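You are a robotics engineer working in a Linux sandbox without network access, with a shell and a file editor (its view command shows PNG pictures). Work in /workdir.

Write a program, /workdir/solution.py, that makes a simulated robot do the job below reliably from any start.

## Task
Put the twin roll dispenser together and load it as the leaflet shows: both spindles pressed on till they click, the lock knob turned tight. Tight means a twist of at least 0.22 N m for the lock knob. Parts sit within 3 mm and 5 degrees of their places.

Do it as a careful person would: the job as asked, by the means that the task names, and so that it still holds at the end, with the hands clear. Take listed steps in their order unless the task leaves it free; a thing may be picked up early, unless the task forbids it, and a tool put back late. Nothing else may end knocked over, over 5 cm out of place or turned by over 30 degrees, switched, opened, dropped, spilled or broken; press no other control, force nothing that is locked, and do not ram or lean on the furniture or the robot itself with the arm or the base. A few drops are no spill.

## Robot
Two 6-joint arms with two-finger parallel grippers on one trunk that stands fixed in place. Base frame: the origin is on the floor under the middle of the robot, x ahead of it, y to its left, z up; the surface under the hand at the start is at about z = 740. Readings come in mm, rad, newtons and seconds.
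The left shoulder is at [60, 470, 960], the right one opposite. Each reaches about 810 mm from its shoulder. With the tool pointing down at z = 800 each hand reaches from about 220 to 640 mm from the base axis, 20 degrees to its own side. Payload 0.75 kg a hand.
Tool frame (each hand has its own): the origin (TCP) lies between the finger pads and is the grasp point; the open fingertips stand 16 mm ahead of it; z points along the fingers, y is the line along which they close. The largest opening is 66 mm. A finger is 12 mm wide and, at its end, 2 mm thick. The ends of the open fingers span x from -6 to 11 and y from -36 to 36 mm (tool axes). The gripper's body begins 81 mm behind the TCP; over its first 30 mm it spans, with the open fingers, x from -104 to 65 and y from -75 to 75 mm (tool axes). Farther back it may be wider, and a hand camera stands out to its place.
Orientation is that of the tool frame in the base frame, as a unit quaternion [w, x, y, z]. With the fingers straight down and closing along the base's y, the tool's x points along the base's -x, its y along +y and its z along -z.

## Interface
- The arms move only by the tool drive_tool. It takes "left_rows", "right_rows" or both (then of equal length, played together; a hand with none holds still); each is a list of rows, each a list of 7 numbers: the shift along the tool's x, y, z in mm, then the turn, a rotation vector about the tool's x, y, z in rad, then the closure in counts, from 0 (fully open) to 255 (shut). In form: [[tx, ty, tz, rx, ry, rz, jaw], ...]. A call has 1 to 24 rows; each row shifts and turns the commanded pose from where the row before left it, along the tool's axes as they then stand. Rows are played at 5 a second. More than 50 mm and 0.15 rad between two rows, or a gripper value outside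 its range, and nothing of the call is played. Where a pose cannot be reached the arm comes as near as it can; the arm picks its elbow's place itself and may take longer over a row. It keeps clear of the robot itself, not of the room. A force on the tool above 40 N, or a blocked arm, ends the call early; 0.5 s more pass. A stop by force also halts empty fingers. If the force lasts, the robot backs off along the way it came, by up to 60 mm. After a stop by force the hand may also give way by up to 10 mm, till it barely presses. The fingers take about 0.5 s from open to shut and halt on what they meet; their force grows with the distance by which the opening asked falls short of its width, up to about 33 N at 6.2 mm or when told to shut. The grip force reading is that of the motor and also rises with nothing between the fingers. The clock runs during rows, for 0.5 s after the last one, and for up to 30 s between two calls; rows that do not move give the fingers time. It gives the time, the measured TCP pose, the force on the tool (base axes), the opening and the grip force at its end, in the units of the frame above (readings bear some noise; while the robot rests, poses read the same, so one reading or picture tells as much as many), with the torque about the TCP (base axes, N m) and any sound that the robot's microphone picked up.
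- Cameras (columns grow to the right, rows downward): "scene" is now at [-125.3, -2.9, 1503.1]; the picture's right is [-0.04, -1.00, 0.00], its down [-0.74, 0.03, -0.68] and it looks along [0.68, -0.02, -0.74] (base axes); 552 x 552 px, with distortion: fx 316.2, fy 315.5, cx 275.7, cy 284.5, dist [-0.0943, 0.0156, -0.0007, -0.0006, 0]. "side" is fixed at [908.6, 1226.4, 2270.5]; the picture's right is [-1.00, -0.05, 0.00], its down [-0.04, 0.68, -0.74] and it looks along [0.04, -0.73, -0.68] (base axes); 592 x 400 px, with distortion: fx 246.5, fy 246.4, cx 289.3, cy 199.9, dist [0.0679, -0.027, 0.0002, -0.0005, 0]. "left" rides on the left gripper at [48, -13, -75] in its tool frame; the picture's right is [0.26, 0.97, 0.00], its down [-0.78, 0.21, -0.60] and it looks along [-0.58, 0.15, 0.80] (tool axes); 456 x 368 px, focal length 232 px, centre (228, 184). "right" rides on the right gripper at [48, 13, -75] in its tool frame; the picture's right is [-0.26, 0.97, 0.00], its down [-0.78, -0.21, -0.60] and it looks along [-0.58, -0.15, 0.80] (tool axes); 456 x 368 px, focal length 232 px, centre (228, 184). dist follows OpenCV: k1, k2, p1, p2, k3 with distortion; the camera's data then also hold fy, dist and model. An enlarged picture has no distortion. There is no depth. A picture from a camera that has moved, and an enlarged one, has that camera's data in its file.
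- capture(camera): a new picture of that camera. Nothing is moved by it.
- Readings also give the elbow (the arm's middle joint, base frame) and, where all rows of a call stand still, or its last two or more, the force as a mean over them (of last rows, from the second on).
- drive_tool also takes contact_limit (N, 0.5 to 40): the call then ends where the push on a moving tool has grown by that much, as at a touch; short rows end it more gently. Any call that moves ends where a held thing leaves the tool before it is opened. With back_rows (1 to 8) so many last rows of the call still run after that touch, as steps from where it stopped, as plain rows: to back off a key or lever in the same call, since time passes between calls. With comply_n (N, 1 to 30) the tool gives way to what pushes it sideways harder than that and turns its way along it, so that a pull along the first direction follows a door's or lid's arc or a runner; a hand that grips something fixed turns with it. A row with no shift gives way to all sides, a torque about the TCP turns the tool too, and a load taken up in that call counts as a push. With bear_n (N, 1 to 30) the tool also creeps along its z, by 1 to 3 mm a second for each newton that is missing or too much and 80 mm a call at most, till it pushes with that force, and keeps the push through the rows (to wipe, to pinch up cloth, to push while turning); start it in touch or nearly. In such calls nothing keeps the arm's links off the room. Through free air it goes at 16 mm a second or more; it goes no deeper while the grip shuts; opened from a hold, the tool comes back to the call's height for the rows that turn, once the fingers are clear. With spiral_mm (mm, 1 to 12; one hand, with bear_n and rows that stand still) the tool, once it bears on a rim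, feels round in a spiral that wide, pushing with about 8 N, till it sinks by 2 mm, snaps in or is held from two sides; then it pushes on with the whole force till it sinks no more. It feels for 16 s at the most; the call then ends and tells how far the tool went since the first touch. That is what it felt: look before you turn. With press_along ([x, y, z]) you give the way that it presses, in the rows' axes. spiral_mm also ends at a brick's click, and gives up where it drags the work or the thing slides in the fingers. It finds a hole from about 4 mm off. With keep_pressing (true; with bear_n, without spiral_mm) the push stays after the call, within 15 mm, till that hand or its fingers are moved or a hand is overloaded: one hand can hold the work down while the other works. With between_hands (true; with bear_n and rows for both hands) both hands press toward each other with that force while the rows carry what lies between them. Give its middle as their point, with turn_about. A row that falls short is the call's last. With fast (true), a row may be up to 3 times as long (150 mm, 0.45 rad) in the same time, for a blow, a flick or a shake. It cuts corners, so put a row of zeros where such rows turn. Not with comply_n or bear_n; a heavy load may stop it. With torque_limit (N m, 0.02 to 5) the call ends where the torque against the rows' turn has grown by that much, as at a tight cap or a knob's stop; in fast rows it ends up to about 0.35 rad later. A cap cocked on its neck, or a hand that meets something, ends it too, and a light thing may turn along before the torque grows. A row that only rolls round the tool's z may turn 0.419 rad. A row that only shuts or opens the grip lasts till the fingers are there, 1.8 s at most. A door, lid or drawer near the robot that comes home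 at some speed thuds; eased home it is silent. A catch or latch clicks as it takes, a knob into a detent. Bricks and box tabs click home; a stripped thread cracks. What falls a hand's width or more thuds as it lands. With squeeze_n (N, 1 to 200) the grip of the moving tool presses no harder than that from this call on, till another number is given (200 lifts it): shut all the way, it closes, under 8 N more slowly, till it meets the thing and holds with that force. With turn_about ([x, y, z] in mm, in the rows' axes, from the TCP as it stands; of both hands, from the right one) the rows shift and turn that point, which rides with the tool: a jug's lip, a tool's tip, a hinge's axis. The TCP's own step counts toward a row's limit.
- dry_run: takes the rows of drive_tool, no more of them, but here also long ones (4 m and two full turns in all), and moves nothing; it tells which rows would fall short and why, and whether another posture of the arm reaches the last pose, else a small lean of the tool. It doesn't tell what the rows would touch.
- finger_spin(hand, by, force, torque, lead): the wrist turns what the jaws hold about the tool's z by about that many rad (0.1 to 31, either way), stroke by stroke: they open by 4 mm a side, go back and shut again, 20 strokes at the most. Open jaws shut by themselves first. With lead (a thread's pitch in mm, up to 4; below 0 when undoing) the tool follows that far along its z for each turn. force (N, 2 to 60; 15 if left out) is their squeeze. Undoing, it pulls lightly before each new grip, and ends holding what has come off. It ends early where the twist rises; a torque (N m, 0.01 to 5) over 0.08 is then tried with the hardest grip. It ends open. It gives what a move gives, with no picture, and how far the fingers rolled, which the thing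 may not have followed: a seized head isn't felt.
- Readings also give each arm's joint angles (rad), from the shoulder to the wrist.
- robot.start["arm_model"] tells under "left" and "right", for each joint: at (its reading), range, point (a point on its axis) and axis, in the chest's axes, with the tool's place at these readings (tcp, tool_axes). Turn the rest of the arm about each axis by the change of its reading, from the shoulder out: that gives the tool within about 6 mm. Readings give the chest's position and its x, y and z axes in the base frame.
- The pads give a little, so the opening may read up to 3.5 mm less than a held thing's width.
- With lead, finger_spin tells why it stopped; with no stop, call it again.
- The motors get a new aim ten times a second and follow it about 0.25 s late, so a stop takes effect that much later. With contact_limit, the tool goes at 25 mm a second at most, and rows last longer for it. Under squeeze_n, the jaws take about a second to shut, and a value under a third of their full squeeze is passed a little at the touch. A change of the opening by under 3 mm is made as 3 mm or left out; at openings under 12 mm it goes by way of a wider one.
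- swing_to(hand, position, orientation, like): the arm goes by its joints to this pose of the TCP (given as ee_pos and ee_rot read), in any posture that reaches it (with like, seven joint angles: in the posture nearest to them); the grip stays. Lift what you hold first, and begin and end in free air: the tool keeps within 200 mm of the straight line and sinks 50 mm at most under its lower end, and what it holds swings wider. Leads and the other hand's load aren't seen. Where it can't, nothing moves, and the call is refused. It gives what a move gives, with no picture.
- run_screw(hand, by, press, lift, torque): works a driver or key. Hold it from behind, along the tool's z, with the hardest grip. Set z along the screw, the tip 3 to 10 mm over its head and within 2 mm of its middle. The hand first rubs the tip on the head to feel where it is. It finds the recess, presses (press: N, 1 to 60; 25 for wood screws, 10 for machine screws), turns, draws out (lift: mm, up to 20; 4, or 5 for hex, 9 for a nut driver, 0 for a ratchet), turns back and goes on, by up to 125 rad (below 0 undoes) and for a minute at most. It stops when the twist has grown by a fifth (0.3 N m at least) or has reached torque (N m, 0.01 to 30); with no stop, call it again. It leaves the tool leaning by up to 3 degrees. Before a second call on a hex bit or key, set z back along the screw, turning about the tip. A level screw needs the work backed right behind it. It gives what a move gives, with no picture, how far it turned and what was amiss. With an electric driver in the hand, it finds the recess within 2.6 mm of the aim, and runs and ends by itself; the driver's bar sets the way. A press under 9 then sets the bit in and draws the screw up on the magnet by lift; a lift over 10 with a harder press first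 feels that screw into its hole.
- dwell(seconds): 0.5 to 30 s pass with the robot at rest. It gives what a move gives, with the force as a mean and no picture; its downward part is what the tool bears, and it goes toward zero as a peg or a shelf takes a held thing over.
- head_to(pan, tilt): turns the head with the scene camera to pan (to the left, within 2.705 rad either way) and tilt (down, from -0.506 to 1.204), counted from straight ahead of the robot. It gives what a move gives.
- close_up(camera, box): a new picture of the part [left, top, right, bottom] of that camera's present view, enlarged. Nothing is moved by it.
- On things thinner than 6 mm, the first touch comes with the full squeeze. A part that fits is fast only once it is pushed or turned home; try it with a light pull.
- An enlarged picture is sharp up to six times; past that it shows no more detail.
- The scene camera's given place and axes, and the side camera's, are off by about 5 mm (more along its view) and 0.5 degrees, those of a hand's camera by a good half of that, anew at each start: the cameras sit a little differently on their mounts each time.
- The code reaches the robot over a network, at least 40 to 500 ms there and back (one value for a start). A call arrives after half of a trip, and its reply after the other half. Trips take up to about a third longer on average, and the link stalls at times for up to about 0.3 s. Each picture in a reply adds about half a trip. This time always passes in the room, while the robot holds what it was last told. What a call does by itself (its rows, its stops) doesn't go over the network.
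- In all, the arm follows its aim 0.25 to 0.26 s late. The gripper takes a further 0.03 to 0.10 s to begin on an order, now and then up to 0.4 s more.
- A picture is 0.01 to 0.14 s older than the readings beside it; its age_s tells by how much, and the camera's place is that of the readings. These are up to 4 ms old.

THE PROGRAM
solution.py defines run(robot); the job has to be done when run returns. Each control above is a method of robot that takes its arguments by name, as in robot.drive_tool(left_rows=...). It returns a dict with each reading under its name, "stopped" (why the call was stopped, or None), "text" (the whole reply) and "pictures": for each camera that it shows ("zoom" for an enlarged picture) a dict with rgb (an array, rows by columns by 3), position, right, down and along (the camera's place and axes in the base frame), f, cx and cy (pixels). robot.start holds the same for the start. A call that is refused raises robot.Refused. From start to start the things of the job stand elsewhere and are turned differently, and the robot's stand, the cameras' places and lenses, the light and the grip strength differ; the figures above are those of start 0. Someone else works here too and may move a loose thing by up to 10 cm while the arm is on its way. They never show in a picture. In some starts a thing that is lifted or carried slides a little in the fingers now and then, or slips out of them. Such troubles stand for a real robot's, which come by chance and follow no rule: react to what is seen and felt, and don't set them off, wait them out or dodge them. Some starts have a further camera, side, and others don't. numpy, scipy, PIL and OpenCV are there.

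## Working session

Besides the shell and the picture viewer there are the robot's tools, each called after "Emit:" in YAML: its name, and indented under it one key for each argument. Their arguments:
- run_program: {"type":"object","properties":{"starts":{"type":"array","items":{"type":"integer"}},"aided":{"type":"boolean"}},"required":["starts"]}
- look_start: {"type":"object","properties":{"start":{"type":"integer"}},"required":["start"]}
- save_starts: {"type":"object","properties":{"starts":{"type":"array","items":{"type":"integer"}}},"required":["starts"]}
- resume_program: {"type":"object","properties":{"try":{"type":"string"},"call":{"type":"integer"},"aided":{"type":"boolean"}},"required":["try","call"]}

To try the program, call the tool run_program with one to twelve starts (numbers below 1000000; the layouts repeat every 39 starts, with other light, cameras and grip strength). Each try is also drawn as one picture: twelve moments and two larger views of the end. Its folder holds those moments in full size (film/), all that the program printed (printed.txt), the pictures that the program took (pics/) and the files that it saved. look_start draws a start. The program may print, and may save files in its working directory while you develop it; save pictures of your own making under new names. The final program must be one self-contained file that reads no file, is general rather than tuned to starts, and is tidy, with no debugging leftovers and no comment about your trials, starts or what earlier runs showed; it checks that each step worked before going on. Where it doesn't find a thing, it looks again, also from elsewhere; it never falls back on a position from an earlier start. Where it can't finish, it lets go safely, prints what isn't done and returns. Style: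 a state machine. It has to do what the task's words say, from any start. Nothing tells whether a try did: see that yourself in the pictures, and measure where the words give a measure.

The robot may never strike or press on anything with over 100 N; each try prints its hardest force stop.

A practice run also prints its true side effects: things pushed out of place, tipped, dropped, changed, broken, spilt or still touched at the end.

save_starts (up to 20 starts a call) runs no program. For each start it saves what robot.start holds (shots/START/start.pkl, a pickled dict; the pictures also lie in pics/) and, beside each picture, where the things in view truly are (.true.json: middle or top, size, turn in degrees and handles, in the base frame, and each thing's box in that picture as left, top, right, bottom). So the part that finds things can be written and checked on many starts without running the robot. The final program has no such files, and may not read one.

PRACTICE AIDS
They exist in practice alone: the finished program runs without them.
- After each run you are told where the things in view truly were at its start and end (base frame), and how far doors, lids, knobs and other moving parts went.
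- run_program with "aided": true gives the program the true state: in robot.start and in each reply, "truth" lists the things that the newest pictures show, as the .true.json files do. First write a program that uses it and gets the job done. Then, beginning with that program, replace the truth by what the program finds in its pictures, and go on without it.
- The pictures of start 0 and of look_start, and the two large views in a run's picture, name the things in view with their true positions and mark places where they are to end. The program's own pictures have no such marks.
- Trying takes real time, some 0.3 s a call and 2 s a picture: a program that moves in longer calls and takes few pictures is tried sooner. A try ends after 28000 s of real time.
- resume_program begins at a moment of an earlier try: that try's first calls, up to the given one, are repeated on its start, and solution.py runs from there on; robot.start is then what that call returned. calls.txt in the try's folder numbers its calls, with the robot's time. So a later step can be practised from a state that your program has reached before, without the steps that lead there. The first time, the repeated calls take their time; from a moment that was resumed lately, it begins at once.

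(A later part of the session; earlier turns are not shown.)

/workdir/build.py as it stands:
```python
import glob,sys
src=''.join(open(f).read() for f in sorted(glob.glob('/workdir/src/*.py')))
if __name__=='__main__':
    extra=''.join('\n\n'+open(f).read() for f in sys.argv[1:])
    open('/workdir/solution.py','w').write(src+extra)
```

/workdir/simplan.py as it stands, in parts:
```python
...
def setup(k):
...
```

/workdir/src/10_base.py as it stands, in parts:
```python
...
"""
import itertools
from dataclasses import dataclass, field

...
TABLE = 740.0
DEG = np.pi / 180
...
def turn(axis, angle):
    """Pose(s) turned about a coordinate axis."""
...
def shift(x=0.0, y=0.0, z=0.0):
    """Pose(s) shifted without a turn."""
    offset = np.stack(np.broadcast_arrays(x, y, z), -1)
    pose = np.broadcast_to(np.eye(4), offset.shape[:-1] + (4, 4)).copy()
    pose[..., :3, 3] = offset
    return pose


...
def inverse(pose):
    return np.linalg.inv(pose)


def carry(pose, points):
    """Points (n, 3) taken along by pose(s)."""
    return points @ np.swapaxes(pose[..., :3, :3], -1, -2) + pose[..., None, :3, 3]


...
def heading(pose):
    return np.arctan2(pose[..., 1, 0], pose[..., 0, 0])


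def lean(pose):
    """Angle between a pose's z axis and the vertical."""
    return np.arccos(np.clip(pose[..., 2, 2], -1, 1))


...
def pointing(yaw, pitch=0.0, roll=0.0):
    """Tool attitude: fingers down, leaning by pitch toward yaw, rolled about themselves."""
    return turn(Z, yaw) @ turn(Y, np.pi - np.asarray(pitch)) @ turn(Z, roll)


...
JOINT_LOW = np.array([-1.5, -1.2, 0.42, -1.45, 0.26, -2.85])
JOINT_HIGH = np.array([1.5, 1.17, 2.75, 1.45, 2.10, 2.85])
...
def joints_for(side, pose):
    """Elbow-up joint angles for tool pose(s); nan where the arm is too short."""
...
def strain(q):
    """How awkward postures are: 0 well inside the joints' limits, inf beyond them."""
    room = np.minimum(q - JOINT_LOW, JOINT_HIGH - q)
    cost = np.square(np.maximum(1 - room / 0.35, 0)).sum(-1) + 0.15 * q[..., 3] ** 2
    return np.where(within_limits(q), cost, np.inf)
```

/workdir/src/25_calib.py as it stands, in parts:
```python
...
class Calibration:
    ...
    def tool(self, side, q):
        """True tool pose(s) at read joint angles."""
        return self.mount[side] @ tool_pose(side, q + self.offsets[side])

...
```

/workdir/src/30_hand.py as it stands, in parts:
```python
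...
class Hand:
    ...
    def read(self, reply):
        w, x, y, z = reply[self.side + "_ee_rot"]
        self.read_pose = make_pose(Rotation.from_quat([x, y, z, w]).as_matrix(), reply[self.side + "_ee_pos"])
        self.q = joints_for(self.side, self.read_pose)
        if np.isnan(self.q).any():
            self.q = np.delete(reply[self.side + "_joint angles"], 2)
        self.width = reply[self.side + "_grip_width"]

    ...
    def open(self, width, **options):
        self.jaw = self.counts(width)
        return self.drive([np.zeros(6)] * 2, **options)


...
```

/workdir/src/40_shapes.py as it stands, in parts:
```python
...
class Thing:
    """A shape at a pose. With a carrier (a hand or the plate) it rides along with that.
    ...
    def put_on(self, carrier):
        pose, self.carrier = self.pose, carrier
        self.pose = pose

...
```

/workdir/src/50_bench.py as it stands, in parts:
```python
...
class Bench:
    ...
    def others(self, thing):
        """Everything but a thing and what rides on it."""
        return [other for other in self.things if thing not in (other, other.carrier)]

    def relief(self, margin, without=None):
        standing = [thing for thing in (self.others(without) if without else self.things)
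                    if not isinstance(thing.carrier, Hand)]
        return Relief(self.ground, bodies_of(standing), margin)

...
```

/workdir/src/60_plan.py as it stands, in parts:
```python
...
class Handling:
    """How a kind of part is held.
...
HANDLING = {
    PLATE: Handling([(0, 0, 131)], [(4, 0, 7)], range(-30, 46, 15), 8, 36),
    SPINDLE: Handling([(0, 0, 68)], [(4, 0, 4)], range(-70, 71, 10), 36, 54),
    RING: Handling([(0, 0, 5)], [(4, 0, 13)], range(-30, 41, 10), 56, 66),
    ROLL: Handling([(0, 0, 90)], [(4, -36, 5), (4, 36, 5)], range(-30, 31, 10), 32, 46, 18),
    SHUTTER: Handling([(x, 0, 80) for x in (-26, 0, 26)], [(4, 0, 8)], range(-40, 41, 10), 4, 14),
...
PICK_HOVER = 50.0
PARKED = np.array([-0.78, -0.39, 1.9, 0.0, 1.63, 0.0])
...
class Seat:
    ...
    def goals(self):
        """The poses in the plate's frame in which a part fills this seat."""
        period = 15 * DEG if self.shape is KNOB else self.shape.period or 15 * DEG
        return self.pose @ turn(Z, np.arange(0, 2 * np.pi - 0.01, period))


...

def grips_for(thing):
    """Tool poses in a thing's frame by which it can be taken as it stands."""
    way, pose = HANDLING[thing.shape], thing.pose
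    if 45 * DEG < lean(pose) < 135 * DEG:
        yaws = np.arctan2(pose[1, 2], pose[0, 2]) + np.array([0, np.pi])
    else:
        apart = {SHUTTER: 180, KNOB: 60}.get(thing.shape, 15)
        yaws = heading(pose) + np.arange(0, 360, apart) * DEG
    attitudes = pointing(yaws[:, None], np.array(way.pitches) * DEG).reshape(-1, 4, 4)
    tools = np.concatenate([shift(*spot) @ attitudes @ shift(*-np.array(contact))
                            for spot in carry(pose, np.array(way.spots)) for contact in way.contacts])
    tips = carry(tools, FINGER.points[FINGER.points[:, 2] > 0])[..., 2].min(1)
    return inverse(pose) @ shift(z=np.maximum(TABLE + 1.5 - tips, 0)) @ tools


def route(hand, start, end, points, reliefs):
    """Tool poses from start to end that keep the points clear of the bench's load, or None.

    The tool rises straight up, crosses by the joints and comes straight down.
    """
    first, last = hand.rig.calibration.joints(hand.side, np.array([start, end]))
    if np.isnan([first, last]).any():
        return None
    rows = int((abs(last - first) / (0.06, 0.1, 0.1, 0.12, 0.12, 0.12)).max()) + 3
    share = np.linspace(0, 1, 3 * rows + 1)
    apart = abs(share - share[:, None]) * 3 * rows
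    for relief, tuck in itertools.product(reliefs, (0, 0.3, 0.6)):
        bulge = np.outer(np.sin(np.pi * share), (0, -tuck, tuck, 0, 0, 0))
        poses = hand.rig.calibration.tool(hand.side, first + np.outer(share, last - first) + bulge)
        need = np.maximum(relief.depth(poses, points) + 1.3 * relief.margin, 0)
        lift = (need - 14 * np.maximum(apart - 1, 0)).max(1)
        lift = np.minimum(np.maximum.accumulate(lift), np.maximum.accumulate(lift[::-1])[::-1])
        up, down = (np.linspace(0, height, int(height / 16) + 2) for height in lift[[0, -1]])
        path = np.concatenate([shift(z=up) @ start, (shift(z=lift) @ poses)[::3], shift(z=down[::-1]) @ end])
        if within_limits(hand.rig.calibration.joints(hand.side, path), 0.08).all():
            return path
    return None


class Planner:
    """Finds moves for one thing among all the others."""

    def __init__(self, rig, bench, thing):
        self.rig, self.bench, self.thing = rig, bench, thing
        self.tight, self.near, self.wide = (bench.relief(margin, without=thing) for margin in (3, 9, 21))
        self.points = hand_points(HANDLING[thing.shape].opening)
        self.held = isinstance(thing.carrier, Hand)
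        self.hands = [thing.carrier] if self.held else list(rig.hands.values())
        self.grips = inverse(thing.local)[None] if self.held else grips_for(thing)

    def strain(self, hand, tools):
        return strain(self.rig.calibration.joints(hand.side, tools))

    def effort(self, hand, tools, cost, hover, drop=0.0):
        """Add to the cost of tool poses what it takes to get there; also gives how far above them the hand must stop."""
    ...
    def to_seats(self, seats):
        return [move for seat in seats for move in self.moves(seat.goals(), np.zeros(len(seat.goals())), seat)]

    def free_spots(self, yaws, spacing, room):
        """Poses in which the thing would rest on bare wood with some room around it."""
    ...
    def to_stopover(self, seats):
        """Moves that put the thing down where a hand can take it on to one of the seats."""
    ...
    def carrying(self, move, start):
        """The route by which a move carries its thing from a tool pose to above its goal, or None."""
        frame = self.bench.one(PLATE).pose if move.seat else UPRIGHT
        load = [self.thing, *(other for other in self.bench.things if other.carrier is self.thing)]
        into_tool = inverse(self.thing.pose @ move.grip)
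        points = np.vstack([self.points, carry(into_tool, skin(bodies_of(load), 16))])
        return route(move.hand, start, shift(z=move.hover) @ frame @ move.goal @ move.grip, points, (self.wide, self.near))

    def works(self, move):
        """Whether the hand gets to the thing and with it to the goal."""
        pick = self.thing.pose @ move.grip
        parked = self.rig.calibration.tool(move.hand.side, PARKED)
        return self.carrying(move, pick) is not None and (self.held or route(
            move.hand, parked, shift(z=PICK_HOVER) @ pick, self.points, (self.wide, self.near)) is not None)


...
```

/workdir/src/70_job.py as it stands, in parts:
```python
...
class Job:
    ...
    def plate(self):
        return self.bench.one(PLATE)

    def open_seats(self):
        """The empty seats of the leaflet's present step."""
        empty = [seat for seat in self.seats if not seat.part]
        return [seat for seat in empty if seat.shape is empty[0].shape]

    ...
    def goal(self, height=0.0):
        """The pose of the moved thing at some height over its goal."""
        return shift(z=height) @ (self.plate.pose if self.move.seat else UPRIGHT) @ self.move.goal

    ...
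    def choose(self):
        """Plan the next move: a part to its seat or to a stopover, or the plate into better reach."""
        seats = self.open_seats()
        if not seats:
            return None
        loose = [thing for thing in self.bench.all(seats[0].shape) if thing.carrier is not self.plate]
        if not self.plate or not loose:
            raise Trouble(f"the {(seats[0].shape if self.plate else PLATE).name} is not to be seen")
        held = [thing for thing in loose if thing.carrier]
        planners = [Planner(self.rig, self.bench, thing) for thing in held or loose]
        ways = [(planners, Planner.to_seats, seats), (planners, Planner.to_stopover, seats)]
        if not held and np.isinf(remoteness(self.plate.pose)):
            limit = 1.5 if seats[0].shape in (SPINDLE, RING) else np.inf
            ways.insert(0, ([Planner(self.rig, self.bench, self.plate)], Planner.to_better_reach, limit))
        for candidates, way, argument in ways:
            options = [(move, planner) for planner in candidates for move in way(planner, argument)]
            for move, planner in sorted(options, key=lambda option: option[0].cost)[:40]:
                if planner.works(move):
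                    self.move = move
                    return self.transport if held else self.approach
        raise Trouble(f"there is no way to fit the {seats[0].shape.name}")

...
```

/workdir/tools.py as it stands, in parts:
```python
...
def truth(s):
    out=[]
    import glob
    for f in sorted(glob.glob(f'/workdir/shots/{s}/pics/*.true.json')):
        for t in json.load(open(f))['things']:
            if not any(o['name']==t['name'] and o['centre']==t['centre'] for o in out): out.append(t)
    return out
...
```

```bash
cd /workdir; cat > t1.py <<'E'
from simplan import *
J=setup(0); B=J.bench; h=J.rig.hands['left']
# reach map: which (yaw,pitch) are OK at given radius
for r in (420,520,600,680,740):
    print('r',r)
    for p in (0,20,30,40,50,60,-20,-30,-40,-50,-60):
        T=shift(60+r,470,815)@pointing(np.arange(0,181,15)*DEG,p*DEG); c=strain(joints_for('left',T))
        print('%4d'%p,' '.join('%4.1f'%v if np.isfinite(v) else '   -' for v in c))
E
python3 t1.py; python3 -c "
import build;exec(build.src);print(JOINT_LOW,JOINT_HIGH)"
```

```text
r 420
   0  0.0  0.0  0.0  0.0  0.0  0.0  0.0  0.0  0.0  0.0  0.1    -    -
  20  0.4  0.3  0.1  0.0  0.0  0.0  0.0  0.0  0.0  0.0  0.5    -    -
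  30    -    -  0.5  0.1  0.1  0.1  0.1  0.0  0.0  0.1  0.6    -    -
  40    -    -    -  0.5  0.2  0.1  0.1  0.1  0.0  0.1  0.7    -    -
  50    -    -    -    -  0.4  0.2  0.1  0.1  0.1  0.3  1.2    -    -
  60    -    -    -    -  0.9  0.2  0.1  0.1  0.3  1.1    -    -    -
 -20  0.0  0.0  0.0  0.0  0.0  0.0  0.0  0.0  0.0  0.0  0.1  0.4    -
 -30  0.0  0.0  0.0  0.0  0.0  0.0  0.1  0.1  0.1  0.1  0.5    -    -
 -40  0.2  0.1  0.0  0.0  0.0  0.1  0.1  0.1  0.2  0.5    -    -    -
 -50  1.4  1.2  0.6  0.2  0.1  0.1  0.1  0.2  0.4    -    -    -    -
 -60    -    -    -  1.0  0.3  0.1  0.1  0.2  0.9    -    -    -    -
r 520
   0  0.0  0.0  0.0  0.0  0.0  0.0  0.0  0.0  0.0  0.0  0.1    -    -
  20  0.0  0.0  0.0  0.0  0.0  0.0  0.0  0.0  0.1  0.2  0.6    -    -
  30  0.8  0.5  0.1  0.1  0.1  0.1  0.0  0.1  0.4  1.3    -    -    -
  40    -    -  0.5  0.2  0.1  0.1  0.1  0.3    -    -    -    -    -
  50    -    -    -  0.8  0.2  0.1  0.2  0.8    -    -    -    -    -
  60    -    -    -    -  0.6  0.2  0.5    -    -    -    -    -    -
 -20  0.6  0.5  0.3  0.2  0.1  0.0  0.0  0.0  0.0  0.0  0.0  0.4    -
 -30    -    -    -  1.3  0.4  0.1  0.0  0.1  0.1  0.1  0.1  0.5    -
 -40    -    -    -    -    -  0.3  0.1  0.1  0.1  0.2  0.5    -    -
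 -50    -    -    -    -    -  0.8  0.2  0.1  0.2  0.8    -    -    -
 -60    -    -    -    -    -    -  0.5  0.2  0.6    -    -    -    -
r 600
   0    -    -    -    -    -    -    -    -    -    -    -    -    -
  20  0.0  0.0  0.0  0.1  0.2  0.5    -    -    -    -    -    -    -
  30  0.1  0.0  0.0  0.0  0.1  0.5    -    -    -    -    -    -    -
  40    -  0.8  0.2  0.1  0.2  0.6    -    -    -    -    -    -    -
  50    -    -  1.0  0.2  0.3  0.8    -    -    -    -    -    -    -
  60    -    -    -    -  0.6    -    -    -    -    -    -    -    -
 -20    -    -    -    -    -    -    -  0.5  0.2  0.1  0.0  0.6    -
 -30    -    -    -    -    -    -    -  0.5  0.1  0.0  0.0  0.1    -
 -40    -    -    -    -    -    -    -  0.6  0.2  0.1  0.2  0.8    -
 -50    -    -    -    -    -    -    -  0.8  0.3  0.2  1.0    -    -
 -60    -    -    -    -    -    -    -    -  0.6    -    -    -    -
r 680
   0    -    -    -    -    -    -    -    -    -    -    -    -    -
  20    -    -    -    -    -    -    -    -    -    -    -    -    -
  30  0.4  0.5  1.3    -    -    -    -    -    -    -    -    -    -
  40  0.3  0.2  0.4    -    -    -    -    -    -    -    -    -    -
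  50    -  0.9  0.4  0.9    -    -    -    -    -    -    -    -    -
  60    -    -    -  1.1    -    -    -    -    -    -    -    -    -
 -20    -    -    -    -    -    -    -    -    -    -    -    -    -
 -30    -    -    -    -    -    -    -    -    -    -  1.3  1.0    -
 -40    -    -    -    -    -    -    -    -    -    -  0.4  0.2    -
 -50    -    -    -    -    -    -    -    -    -  0.9  0.4  0.9    -
 -60    -    -    -    -    -    -    -    -    -  1.1    -    -    -
r 740
   0    -    -    -    -    -    -    -    -    -    -    -    -    -
  20    -    -    -    -    -    -    -    -    -    -    -    -    -
  30    -    -    -    -    -    -    -    -    -    -    -    -    -
  40    -    -    -    -    -    -    -    -    -    -    -    -    -
  50  1.3    -    -    -    -    -    -    -    -    -    -    -    -
  60    -  1.7    -    -    -    -    -    -    -    -    -    -    -
 -20    -    -    -    -    -    -    -    -    -    -    -    -    -
 -30    -    -    -    -    -    -    -    -    -    -    -    -    -
 -40    -    -    -    -    -    -    -    -    -    -    -    -    -
 -50    -    -    -    -    -    -    -    -    -    -    -    -    -
 -60    -    -    -    -    -    -    -    -    -    -    -  1.7    -
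[-1.5  -1.2   0.42 -1.45  0.26 -2.85] [1.5  1.17 2.75 1.45 2.1  2.85]
```

```bash
cd /workdir; python3 - <<'E'
def sub(f,a,b):
    s=open(f).read(); assert a in s,(f,a); open(f,'w').write(s.replace(a,b,1))
f='/workdir/src/60_plan.py'
s=open(f).read()
a=s.index('def grips_for'); b=s.index('def route(')
s=s[:a]+'''def grips_for(thing):
    """Tool poses in a thing's frame by which it can be taken as it stands."""
    way, pose = HANDLING[thing.shape], thing.pose
    if 45 * DEG < lean(pose) < 135 * DEG:
        facings = turn(Z, np.arctan2(pose[1, 2], pose[0, 2]) + np.array([[0], [np.pi]]))
        facings = facings @ turn(X, np.arange(-30, 31, 15) * DEG)
    else:
        facings = turn(Z, heading(pose) + np.arange(0, 360, {SHUTTER: 180, KNOB: 60}.get(thing.shape, 15)) * DEG)
    attitudes = (facings.reshape(-1, 1, 4, 4) @ pointing(0, np.array(way.pitches) * DEG)).reshape(-1, 4, 4)
    tools = np.concatenate([shift(*spot) @ attitudes @ shift(*-np.array(contact))
                            for spot in carry(pose, np.array(way.spots)) for contact in way.contacts])
    tips = carry(tools, np.array([[x, side * (way.opening / 2 + 2), 16] for x in (-2, 10) for side in (-1, 1)]))
    back = np.maximum(TABLE + 1.5 - tips[..., 2].min(1), 0) / -tools[:, 2, 2]
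    return (inverse(pose) @ tools @ shift(z=-back))[way.contacts[0][2] + back < 13.5]


'''+s[b:]
open(f,'w').write(s)
sub(f,"RING: Handling([(0, 0, 5)], [(4, 0, 13)]","RING: Handling([(0, 0, 8)], [(4, 0, 9.5)]")
sub(f,"range(-70, 71, 10), 36, 54)","range(-70, 71, 10), 36, 48)")
E
cat > t1.py <<'E'
from simplan import *
J=setup(3); B=J.bench
def step():
    J.choose(); m=J.move;t=m.thing; t.put_on(J.plate if m.seat else None); t.pose=J.goal()
    if m.seat: m.seat.part=t
    print(t.shape.name,m.cost,m.seat is not None,t.pose[:3,3])
try:
    for i in range(9): step()
except Trouble as e: print(e)
seats=J.open_seats()
for t in B.all(seats[0].shape):
    if t.carrier is None:
        P=Planner(J.rig,B,t); print(t.pose[:3,3],len(P.grips),[(m.hand.side,round(m.cost,1),P.works(m)) for m in P.to_seats(seats)][:5],len(P.free_spots(np.zeros(1),30,30)),[(m.hand.side,round(m.cost,1),P.works(m)) for m in P.to_stopover(seats)][:5])
        for h in P.hands:
            c,r=P.effort(h,J.plate.pose@seats[0].goals()[:,None]@P.grips,0,114,30); print(h.side,c.min(),r.min(),P.effort(h,t.pose@P.grips,0,50)[0].min())
E
python3 t1.py
```

```text
spindle 1.9002273842284985 True [ 565.22 -129.87  744.  ]
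spindle 4.233742285579275 True [604.78  -8.13 744.  ]
brake ring 0.6183680500877311 False [320.  50. 740.]
brake ring 0.6183680500877311 True [ 565.22 -129.87  744.  ]
there is no way to fit the brake ring
[327. 312. 740.] 192 [] 199 []
left inf inf 0.018353819357143707
right inf inf inf
```

```bash
cd /workdir; python3 - <<'E'
def sub(f,a,b):
    s=open(f).read(); assert a in s,(f,a); open(f,'w').write(s.replace(a,b,1))
f='/workdir/src/60_plan.py'
sub(f,'''    """Finds moves for one thing among all the others."""

    def __init__(self, rig, bench, thing):
        self.rig, self.bench, self.thing = rig, bench, thing
        self.tight, self.near, self.wide = (bench.relief(margin, without=thing) for margin in (3, 9, 21))
''','''    """Finds moves for one thing among all the others."""

    def __init__(self, rig, bench, thing):
        self.rig, self.bench, self.thing = rig, bench, thing
        self.tight, self.near, self.wide = (bench.relief(margin, without=thing) for margin in (3, 9, 21))
''')
sub(f,'''    def works(self, move):
        """Whether the hand gets to the thing and with it to the goal."""
        pick = self.thing.pose @ move.grip
        parked = self.rig.calibration.tool(move.hand.side, PARKED)
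        return self.carrying(move, pick) is not None and (self.held or route(
            move.hand, parked, shift(z=PICK_HOVER) @ pick, self.points, (self.wide, self.near)) is not None)
''','''    def works(self, move, seats):
        """Whether the hand gets to the thing and with it to the goal, and from a stopover there is a way on."""
        pick = self.thing.pose @ move.grip
        parked = self.rig.calibration.tool(move.hand.side, PARKED)
        if self.carrying(move, pick) is None or not self.held and route(
                move.hand, parked, shift(z=PICK_HOVER) @ pick, self.points, (self.wide, self.near)) is None:
            return False
        if move.seat or self.thing.shape is PLATE:
            return True
        later = copy.copy(self)
        later.take_up(Thing(self.thing.shape, move.goal))
        return any(later.works(onward, seats) for onward in later.to_seats(seats))
''')
sub(f,'''        self.rig, self.bench, self.thing = rig, bench, thing
''','''        self.rig, self.bench = rig, bench
''')
sub(f,'''        self.held = isinstance(thing.carrier, Hand)
        self.hands = [thing.carrier] if self.held else list(rig.hands.values())
''','''        self.take_up(thing)

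    def take_up(self, thing):
        self.thing, self.held = thing, isinstance(thing.carrier, Hand)
        self.hands = [thing.carrier] if self.held else list(self.rig.hands.values())
''')
sub('/workdir/src/10_base.py','import itertools\n','import copy\nimport itertools\n')
f='/workdir/src/70_job.py'
sub(f,"planner.works(move)","planner.works(move, seats)")
sub(f,"limit = 1.5 if seats[0].shape in (SPINDLE, RING) else np.inf","limit = np.inf")
E
export OMP_NUM_THREADS=1 OPENBLAS_NUM_THREADS=1; (python3 simplan.py $(seq 0 19) > tmp/p1.txt &  python3 simplan.py $(seq 20 38) > tmp/p2.txt; wait); cut -c1-260 tmp/p1.txt tmp/p2.txt
```

```text
0 1s [P>6.2/30 470,-115 -12°] s<3.1/50 FAIL there is no way to fit the spindle
1 8s [P>42.9/30 350,-550 12°] [s<1.5/15 522,19] s>2.5/80 [s<2.0/25 440,132] s>2.3/40 [r<1.5/20 470,-10] r>0.7/20^9 [r<2.0/30 500,-40] r>0.7/20^9 R>0.7/0^16 [R<0.7/0 350,50] R>0.7/0^16 Sh>1.0/0 C>0.0/0 k>0.0/0
2 8s [P>9.0/30 485,-145 24°] s>1.8/60 [s>1.8/30 440,-468] s>1.4/40 r<1.9/40^9 [r<0.5/10 350,20] r>0.5/10^9 [R<0.8/0 350,80] R>0.8/10^16 [R<0.9/10 350,80] R>0.8/10^16 Sh>1.0/0 C>0.2/10 k>0.0/0
3 11s [P>8.3/30 470,-160 -24°] s>1.5/60 s<4.5/60 [r<0.4/0 320,20] r>0.4/10^9 [r<1.6/10 320,20] r>1.5/10^25 [R<0.7/0 380,50] R>0.7/10^16 [R<0.7/0 350,50] R>0.7/0^16 Sh>1.0/10 C>0.0/0 [k>0.8/30 440,-400] k>0.0/0
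4 4s [P>5.5/30 455,-130 0°] s<1.5/50 s>2.5/60 r<1.1/30^9 [r<0.6/10 320,50] r>0.6/20^9 R<1.1/30^17 [R<0.8/0 350,80] R>0.8/10^16 Sh>1.2/10 C>0.0/0 k>1.5/0
5 3s [P>5.9/15 470,-115 12°] s>1.4/60 s<4.1/60 r<1.0/30^9 [r<0.7/0 320,80] r>0.7/20^9 R<1.1/30^17 FAIL there is no way to fit the roll
6 1s [s>1.4/25 350,-588] s>1.0/40 FAIL there is no way to fit the spindle
7 2s [P>2.8/0 395,-70 -24°] s<4.1/60 s<5.5/60 r>0.6/10^9 r<0.6/20^9 R<0.7/10^16 R<3.2/30^17 Sh>1.2/20 C>0.0/0 k>0.0/0
8 4s s>1.3/40 [s<2.2/0 290,222] s>2.2/40 r>0.4/0^9 [r<0.7/0 320,50] r>0.7/20^9 R>1.1/30^17 [R<0.6/0 320,-40] R>0.6/0^16 Sh>1.3/20 C>0.1/10 k>0.6/0
9 8s [P>33.8/45 380,-475 -12°] s>2.2/60 [s<1.4/18 432,-40] s>1.2/50 r>0.8/20^9 [r<0.5/10 350,-10] r>0.5/0^9 [R<0.6/0 350,-10] R>0.6/0^16 [R<0.9/20 410,-10] R>0.6/0^16 Sh>1.0/0 C>0.0/0 k>0.0/0
10 8s [P>23.1/45 335,-400 12°] s>2.7/70 [s<1.3/10 283,26] s>1.1/50 r>1.3/30^9 [r<0.6/0 290,50] r>0.6/20^9 [R<0.6/0 320,20] R>0.6/0^16 [R<0.6/0 380,-10] R>0.6/0^16 Sh>1.3/10 C>0.0/0 k>1.0/0
11 4s [s<1.2/0 350,568] s<1.2/40 [s<2.3/25 320,132] s>1.9/50 r<1.8/40^9 FAIL there is no way to fit the brake ring
12 12s [P>6.5/15 485,-130 0°] s>1.4/50 s<1.9/50 r>0.4/10^9 r>1.5/30^9 [R<0.6/0 320,20] R>0.6/0^16 [R<0.6/0 320,-10] R>0.6/0^16 Sh>1.0/0 C>0.1/10 k>0.2/0
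13 4s [P>6.0/15 425,-70 -62°] s<1.3/40 [s>1.8/33 290,-512] s>1.3/40 r<0.6/20^9 [r<0.6/0 290,80] r>0.6/20^9 R<0.9/20^17 FAIL there is no way to fit the roll
14 4s [P>12.5/15 500,-175 62°] s>1.2/50 s>1.6/50 r>1.2/30^9 [r<2.5/30 350,-10] r>1.3/10^25 R>4.0/30^17 [R<0.6/0 350,20] R>0.6/0^16 Sh>1.0/0 C>0.2/0 [k>1.5/30 470,-580] k>0.0/0
15 12s [s<1.2/10 380,102] s>1.2/60 [s<1.5/0 290,132] s>1.5/50 [r<0.4/0 290,-10] r>0.4/0^9 [r<1.1/0 290,20] r>0.9/10^9 [R<1.3/30 380,-10] R>0.6/0^16 [R<1.4/30 380,-10] R>0.6/0^16 Sh>1.0/0 C>0.0/0 k>2.8/0
16 3s [P>2.6/0 335,-115 12°] s<1.1/40 s>2.9/80 r<0.6/20^9 r>0.6/20^9 R<0.7/0^16 [R<1.7/20 320,110] R>0.9/20^17 Sh>1.0/0 C>0.0/0 k>0.3/0
17 10s [P>42.9/15 380,-550 0°] [s<1.1/0 432,49] s>1.1/60 [s<1.3/10 320,72] s>1.2/60 r>1.3/30^9 [r<0.6/0 290,50] r>0.6/20^9 [R<0.6/0 350,20] R>0.6/0^16 [R<0.7/10 320,50] R>0.6/0^16 Sh>1.0/10 C>0.0/0 k>0.0/0
18 11s [P>36.4/30 410,-490 -12°] s>2.2/80 [s<1.1/0 432,49] s>1.1/60 [r<0.4/0 320,20] r>0.4/10^9 [r<0.6/10 320,-40] r>0.5/0^9 [R<0.6/0 380,-10] R>0.6/0^16 [R<0.6/0 350,20] R>0.6/0^16 Sh>0.7/20 C>0.1/0 [k<0.1/0 320,-10] k>0.0/0
19 3s s<1.8/50 s>2.2/60 [P>3.5/30 380,-40 12°] r<0.4/10^9 [r<3.1/40 530,-40] r>1.0/30^9 R<0.6/0^16 R<1.1/30^17 Sh>0.2/20 C>0.0/10 k>0.5/0
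20 1s [P>6.3/15 470,-115 -12°] s<1.3/40 FAIL there is no way to fit the spindle
21 3s [P>2.5/15 395,-100 -12°] s<1.5/50 s>3.8/80 r>0.4/10^9 r<0.7/20^9 R<0.8/20^17 FAIL there is no way to fit the roll
22 7s [P>11.6/15 515,-190 -25°] s>1.2/60 s>1.7/60 r>1.4/30^9 [r<1.3/0 320,20] r>1.3/10^25 [R<0.7/10 350,-40] R>0.6/0^16 [R<1.2/30 380,-10] R>0.7/0^16 Sh>1.1/10 C>0.0/10 FAIL there is no way to fit the lock knob
23 10s [P>36.7/30 380,-505 0°] s>1.5/60 s>2.0/50 [r<0.4/0 290,20] r>0.4/10^9 [r<0.7/0 290,-10] r>0.7/0^9 [R<0.6/0 320,20] R>0.6/0^16 [R<0.6/0 380,-10] R>0.6/0^16 Sh>1.0/10 C>0.0/0 [k>0.4/30 410,-280] k>0.0/0
24 1s [P>3.9/15 410,-130 12°] s<1.6/50 FAIL there is no way to fit the spindle
25 4s s>1.1/50 [s<1.5/10 320,42] s>1.4/60 r>0.4/10^9 r>1.0/30^9 R>1.5/30^17 [R<0.7/10 290,20] R>0.6/0^16 Sh>1.0/0 C>0.0/0 k>1.3/0
26 3s [P>1.7/15 380,-40 0°] s<1.4/50 [s<1.8/33 260,552] s<1.3/40 r<0.5/10^9 r<1.5/30^9 R<0.6/0^16 R<0.9/20^17 Sh>1.2/0 C>0.0/10 k>0.8/0
27 3s [P>2.8/15 410,-55 -12°] s<1.4/50 s>1.9/60 r<0.6/20^9 [r<2.1/10 260,-10] r>0.4/0^9 R<0.7/10^16 R<1.1/30^17 FAIL there is no way to fit the shutter
28 3s [P>2.5/15 380,-40 24°] s<2.7/60 [s<1.1/0 313,656] s<1.2/40 r<0.5/20^9 r<1.6/20^9 R<0.6/0^16 R<0.9/20^17 Sh>1.1/0 C>0.1/10 [k>0.7/30 470,-340] k>0.0/0
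29 2s [P>4.0/15 395,-70 -37°] s<1.2/50 s<2.1/50 r>0.6/20^9 r<0.7/20^9 R<0.8/20^17 R<1.1/30^17 Sh>1.0/0 C>0.0/10 [k>0.4/30 440,-460] k>0.0/0
30 11s [P>10.9/15 515,-175 -25°] s>4.6/80 [s>1.5/30 320,-528] s>1.1/40 [r<0.4/0 320,20] r>0.4/10^9 [r<0.9/0 320,50] r>0.9/20^9 [R<0.6/0 350,-10] R>0.6/0^16 [R<0.7/0 350,-10] R>0.7/0^16 Sh>1.0/0 C>0.1/10 k>0.0/0
31 10s s>2.4/60 [s>1.0/0 320,-588] s>1.1/50 [r<0.4/0 290,20] r>0.4/10^9 [r<0.4/0 290,20] r>0.4/10^9 [R<0.7/10 320,20] R>0.6/0^16 [R<0.9/20 380,-10] R>0.6/0^16 FAIL there is no way to fit the shutter
32 2s [P>5.7/15 470,-115 -12°] [s<1.0/0 298,560] s<1.2/50 FAIL there is no way to fit the spindle
33 8s [P>23.6/45 350,-370 75°] s>1.1/60 [s<1.2/0 283,56] s>1.1/50 r>1.1/30^9 [r<0.5/0 320,20] r>0.4/10^9 [R<0.6/0 380,-10] R>0.6/0^16 [R<0.7/10 320,20] R>0.6/0^16 Sh>1.0/0 C>0.0/0 [k>0.4/30 380,-580] k>0.0/0
34 3s [P>3.1/15 410,-55 0°] s<2.2/60 s<1.6/50 r<0.6/20^9 [r<1.0/10 290,110] r>1.0/20^9 R<0.7/0^16 R<1.3/30^17 FAIL there is no way to fit the shutter
35 8s [P>8.5/15 470,-175 24°] s>1.7/60 [s<1.4/0 320,132] s>1.4/50 r<2.0/40^9 [r<0.4/0 320,20] r>0.4/10^9 [R<0.6/0 350,20] R>0.6/0^16 [R<1.1/20 350,20] R>0.6/0^16 Sh>1.0/0 C>0.1/10 k>0.0/0
36 1s [P>6.6/15 455,-145 -12°] s>1.6/70 FAIL there is no way to fit the spindle
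37 11s [P>13.2/30 515,-205 -12°] s>1.3/50 [s<1.4/10 283,26] s>1.5/40 [r<0.4/0 290,-10] r>0.4/0^9 [r<0.7/0 320,50] r>0.7/20^9 [R<0.6/0 320,-10] R>0.6/0^16 [R<0.6/0 350,-10] R>0.6/0^16 Sh>1.1/10 C>0.0/10 [k>0.5/30 410,-610] k>0.0/0
38 4s [P>10.1/30 470,-115 -87°] s<0.6/30 [s<1.3/0 320,132] s>1.3/60 r<1.1/30^9 [r<0.4/10 320,-10] r>0.4/0^9 R<1.1/30^17 FAIL there is no way to fit the roll
```

```bash
cd /workdir; cat > t1.py <<'E'
from simplan import *
def diag(k):
    J=setup(k); B=J.bench
    try:
        for i in range(20):
            if J.choose() is None: return print(k,'ok')
            m=J.move;t=m.thing; t.put_on(J.plate if m.seat else None); t.pose=J.goal()
            if m.seat: m.seat.part=t
    except Trouble as e: print(k,e,'plate',J.plate.pose[:2,3],heading(J.plate.pose)/DEG)
    seats=J.open_seats()
    for t in B.all(seats[0].shape):
        if t.carrier is None:
            P=Planner(J.rig,B,t); a=P.to_seats(seats); b=P.to_stopover(seats)
            print('  ',t.pose[:2,3],len(P.grips),'seat',len(a),'spots',len(P.free_spots(np.zeros(1),30,30)),'stop',len(b),[(m.hand.side,round(m.cost,1),P.carrying(m,t.pose@m.grip) is not None) for m in (a+b)[:2]])
            for h in P.hands:
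                s=seats[0]; T=J.plate.pose@s.goals()[:,None]@P.grips
                c,r=P.effort(h,T,0,s.mouth+10,s.drop); c2,r2=P.effort(h,t.pose@P.grips,0,50)
                print('     %s place %.1f rise %.1f n %d | pick %.1f rise %.1f n %d n0 %d'%(h.side,c.min(),r.min(),np.isfinite(c.min(0)).sum(),c2.min(),r2.min(),np.isfinite(c2).sum(),np.isfinite(P.strain(h,t.pose@P.grips)).sum()))
for k in map(int,sys.argv[1:]): diag(k)
E
export OMP_NUM_THREADS=1 OPENBLAS_NUM_THREADS=1; python3 t1.py 0 6 20 24 32 36 5 13 21 38 11 22 27 31 34; python3 -c "
import tools
for k in (0,6,20,24,32,36): print([ (t['centre'],t['size'],t['yaw'],t['tilt']) for t in tools.truth(k) if 'leaf' in t['name']])"
```

```text
0 there is no way to fit the spindle plate [ 470. -115.] -102.5
   [606.56  19.28] 102 seat 0 spots 197 stop 8 [('left', np.float64(3.3), True), ('left', np.float64(3.6), True)]
     left place inf rise inf n 0 | pick 0.7 rise 0.0 n 4 n0 4
     right place 0.1 rise 0.0 n 30 | pick inf rise inf n 0 n0 0
6 there is no way to fit the spindle plate [ 437. -133.] -87.0
   [577.67 -45.99] 102 seat 0 spots 141 stop 0 []
     left place 0.3 rise 0.0 n 30 | pick inf rise inf n 0 n0 0
     right place 0.1 rise 0.0 n 38 | pick inf rise inf n 0 n0 0
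20 there is no way to fit the spindle plate [ 470. -115.] -89.5
   [589.03 186.19] 102 seat 0 spots 147 stop 0 []
     left place inf rise inf n 0 | pick inf rise 7.4 n 0 n0 17
     right place 0.1 rise 0.0 n 30 | pick inf rise inf n 0 n0 0
24 there is no way to fit the spindle plate [ 410. -130.] -73.5
   [366.76 125.51] 102 seat 0 spots 151 stop 0 []
     left place inf rise inf n 0 | pick 0.0 rise 0.0 n 41 n0 71
     right place 0.1 rise 0.0 n 30 | pick inf rise inf n 0 n0 0
32 there is no way to fit the spindle plate [ 470. -115.] -98.5
   [628.19  -2.86] 102 seat 0 spots 180 stop 0 []
     left place inf rise inf n 0 | pick inf rise inf n 0 n0 0
     right place 0.1 rise 0.0 n 30 | pick inf rise inf n 0 n0 0
36 there is no way to fit the spindle plate [ 455. -145.] 58.5
   [652.47  92.8 ] 102 seat 0 spots 116 stop 0 []
     left place 1.0 rise 0.0 n 18 | pick inf rise inf n 0 n0 0
     right place 0.1 rise 0.0 n 33 | pick inf rise inf n 0 n0 0
5 there is no way to fit the roll plate [ 470. -115.] -74.5
   [461. 196.] 336 seat 0 spots 217 stop 0 []
     left place inf rise inf n 0 | pick 0.0 rise 0.0 n 302 n0 308
     right place 0.6 rise 16.0 n 144 | pick inf rise inf n 0 n0 0
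13 there is no way to fit the roll plate [425. -70.] -59.5
   [664. 280.] 336 seat 0 spots 231 stop 0 []
     left place inf rise inf n 0 | pick 0.1 rise 0.0 n 72 n0 84
     right place 0.6 rise 16.0 n 144 | pick inf rise inf n 0 n0 0
21 there is no way to fit the roll plate [ 395. -100.] -107.5
   [629. 300.] 336 seat 0 spots 276 stop 0 []
     left place inf rise inf n 0 | pick 0.0 rise 0.0 n 143 n0 155
     right place 0.6 rise 16.0 n 144 | pick inf rise inf n 0 n0 0
38 there is no way to fit the roll plate [ 470. -115.] -84.5
   [575. 217.] 336 seat 0 spots 200 stop 0 []
     left place inf rise inf n 0 | pick 0.0 rise 0.0 n 176 n0 191
     right place 0.6 rise 16.0 n 144 | pick inf rise inf n 0 n0 0
11 there is no way to fit the brake ring plate [556. -72.] 175.0
   [348. 350.] 192 seat 0 spots 148 stop 0 []
     left place inf rise inf n 0 | pick 0.0 rise 0.0 n 131 n0 142
     right place inf rise 69.3 n 0 | pick inf rise inf n 0 n0 0
22 there is no way to fit the lock knob plate [ 515. -190.] 61.999999999999986
   [ 589. -309.] 18 seat 0 spots 358 stop 0 []
     left place inf rise inf n 0 | pick inf rise inf n 0 n0 0
     right place 0.0 rise 0.0 n 18 | pick inf rise 3.0 n 0 n0 9
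27 there is no way to fit the shutter plate [410. -55.] -119.5
   [ 434. -288.] 54 seat 2 spots 372 stop 0 [('right', np.float64(2.8), False), ('right', np.float64(2.8), False)]
     left place 1.1 rise 0.0 n 14 | pick inf rise inf n 0 n0 0
     right place 2.7 rise 0.0 n 2 | pick 0.0 rise 0.0 n 50 n0 54
31 there is no way to fit the shutter plate [ 523. -200.] 119.99999999999999
   [ 283. -299.] 54 seat 0 spots 313 stop 0 []
     left place inf rise inf n 0 | pick inf rise inf n 0 n0 0
     right place inf rise 38.9 n 0 | pick 0.0 rise 0.0 n 54 n0 54
34 there is no way to fit the shutter plate [410. -55.] 171.0
   [ 361. -198.] 54 seat 2 spots 294 stop 0 [('right', np.float64(1.9), False), ('right', np.float64(3.9), False)]
     left place 1.2 rise 0.0 n 2 | pick inf rise inf n 0 n0 0
     right place 1.9 rise 0.0 n 2 | pick 0.0 rise 0.0 n 31 n0 36
[]
[]
[]
[]
[]
[]
```

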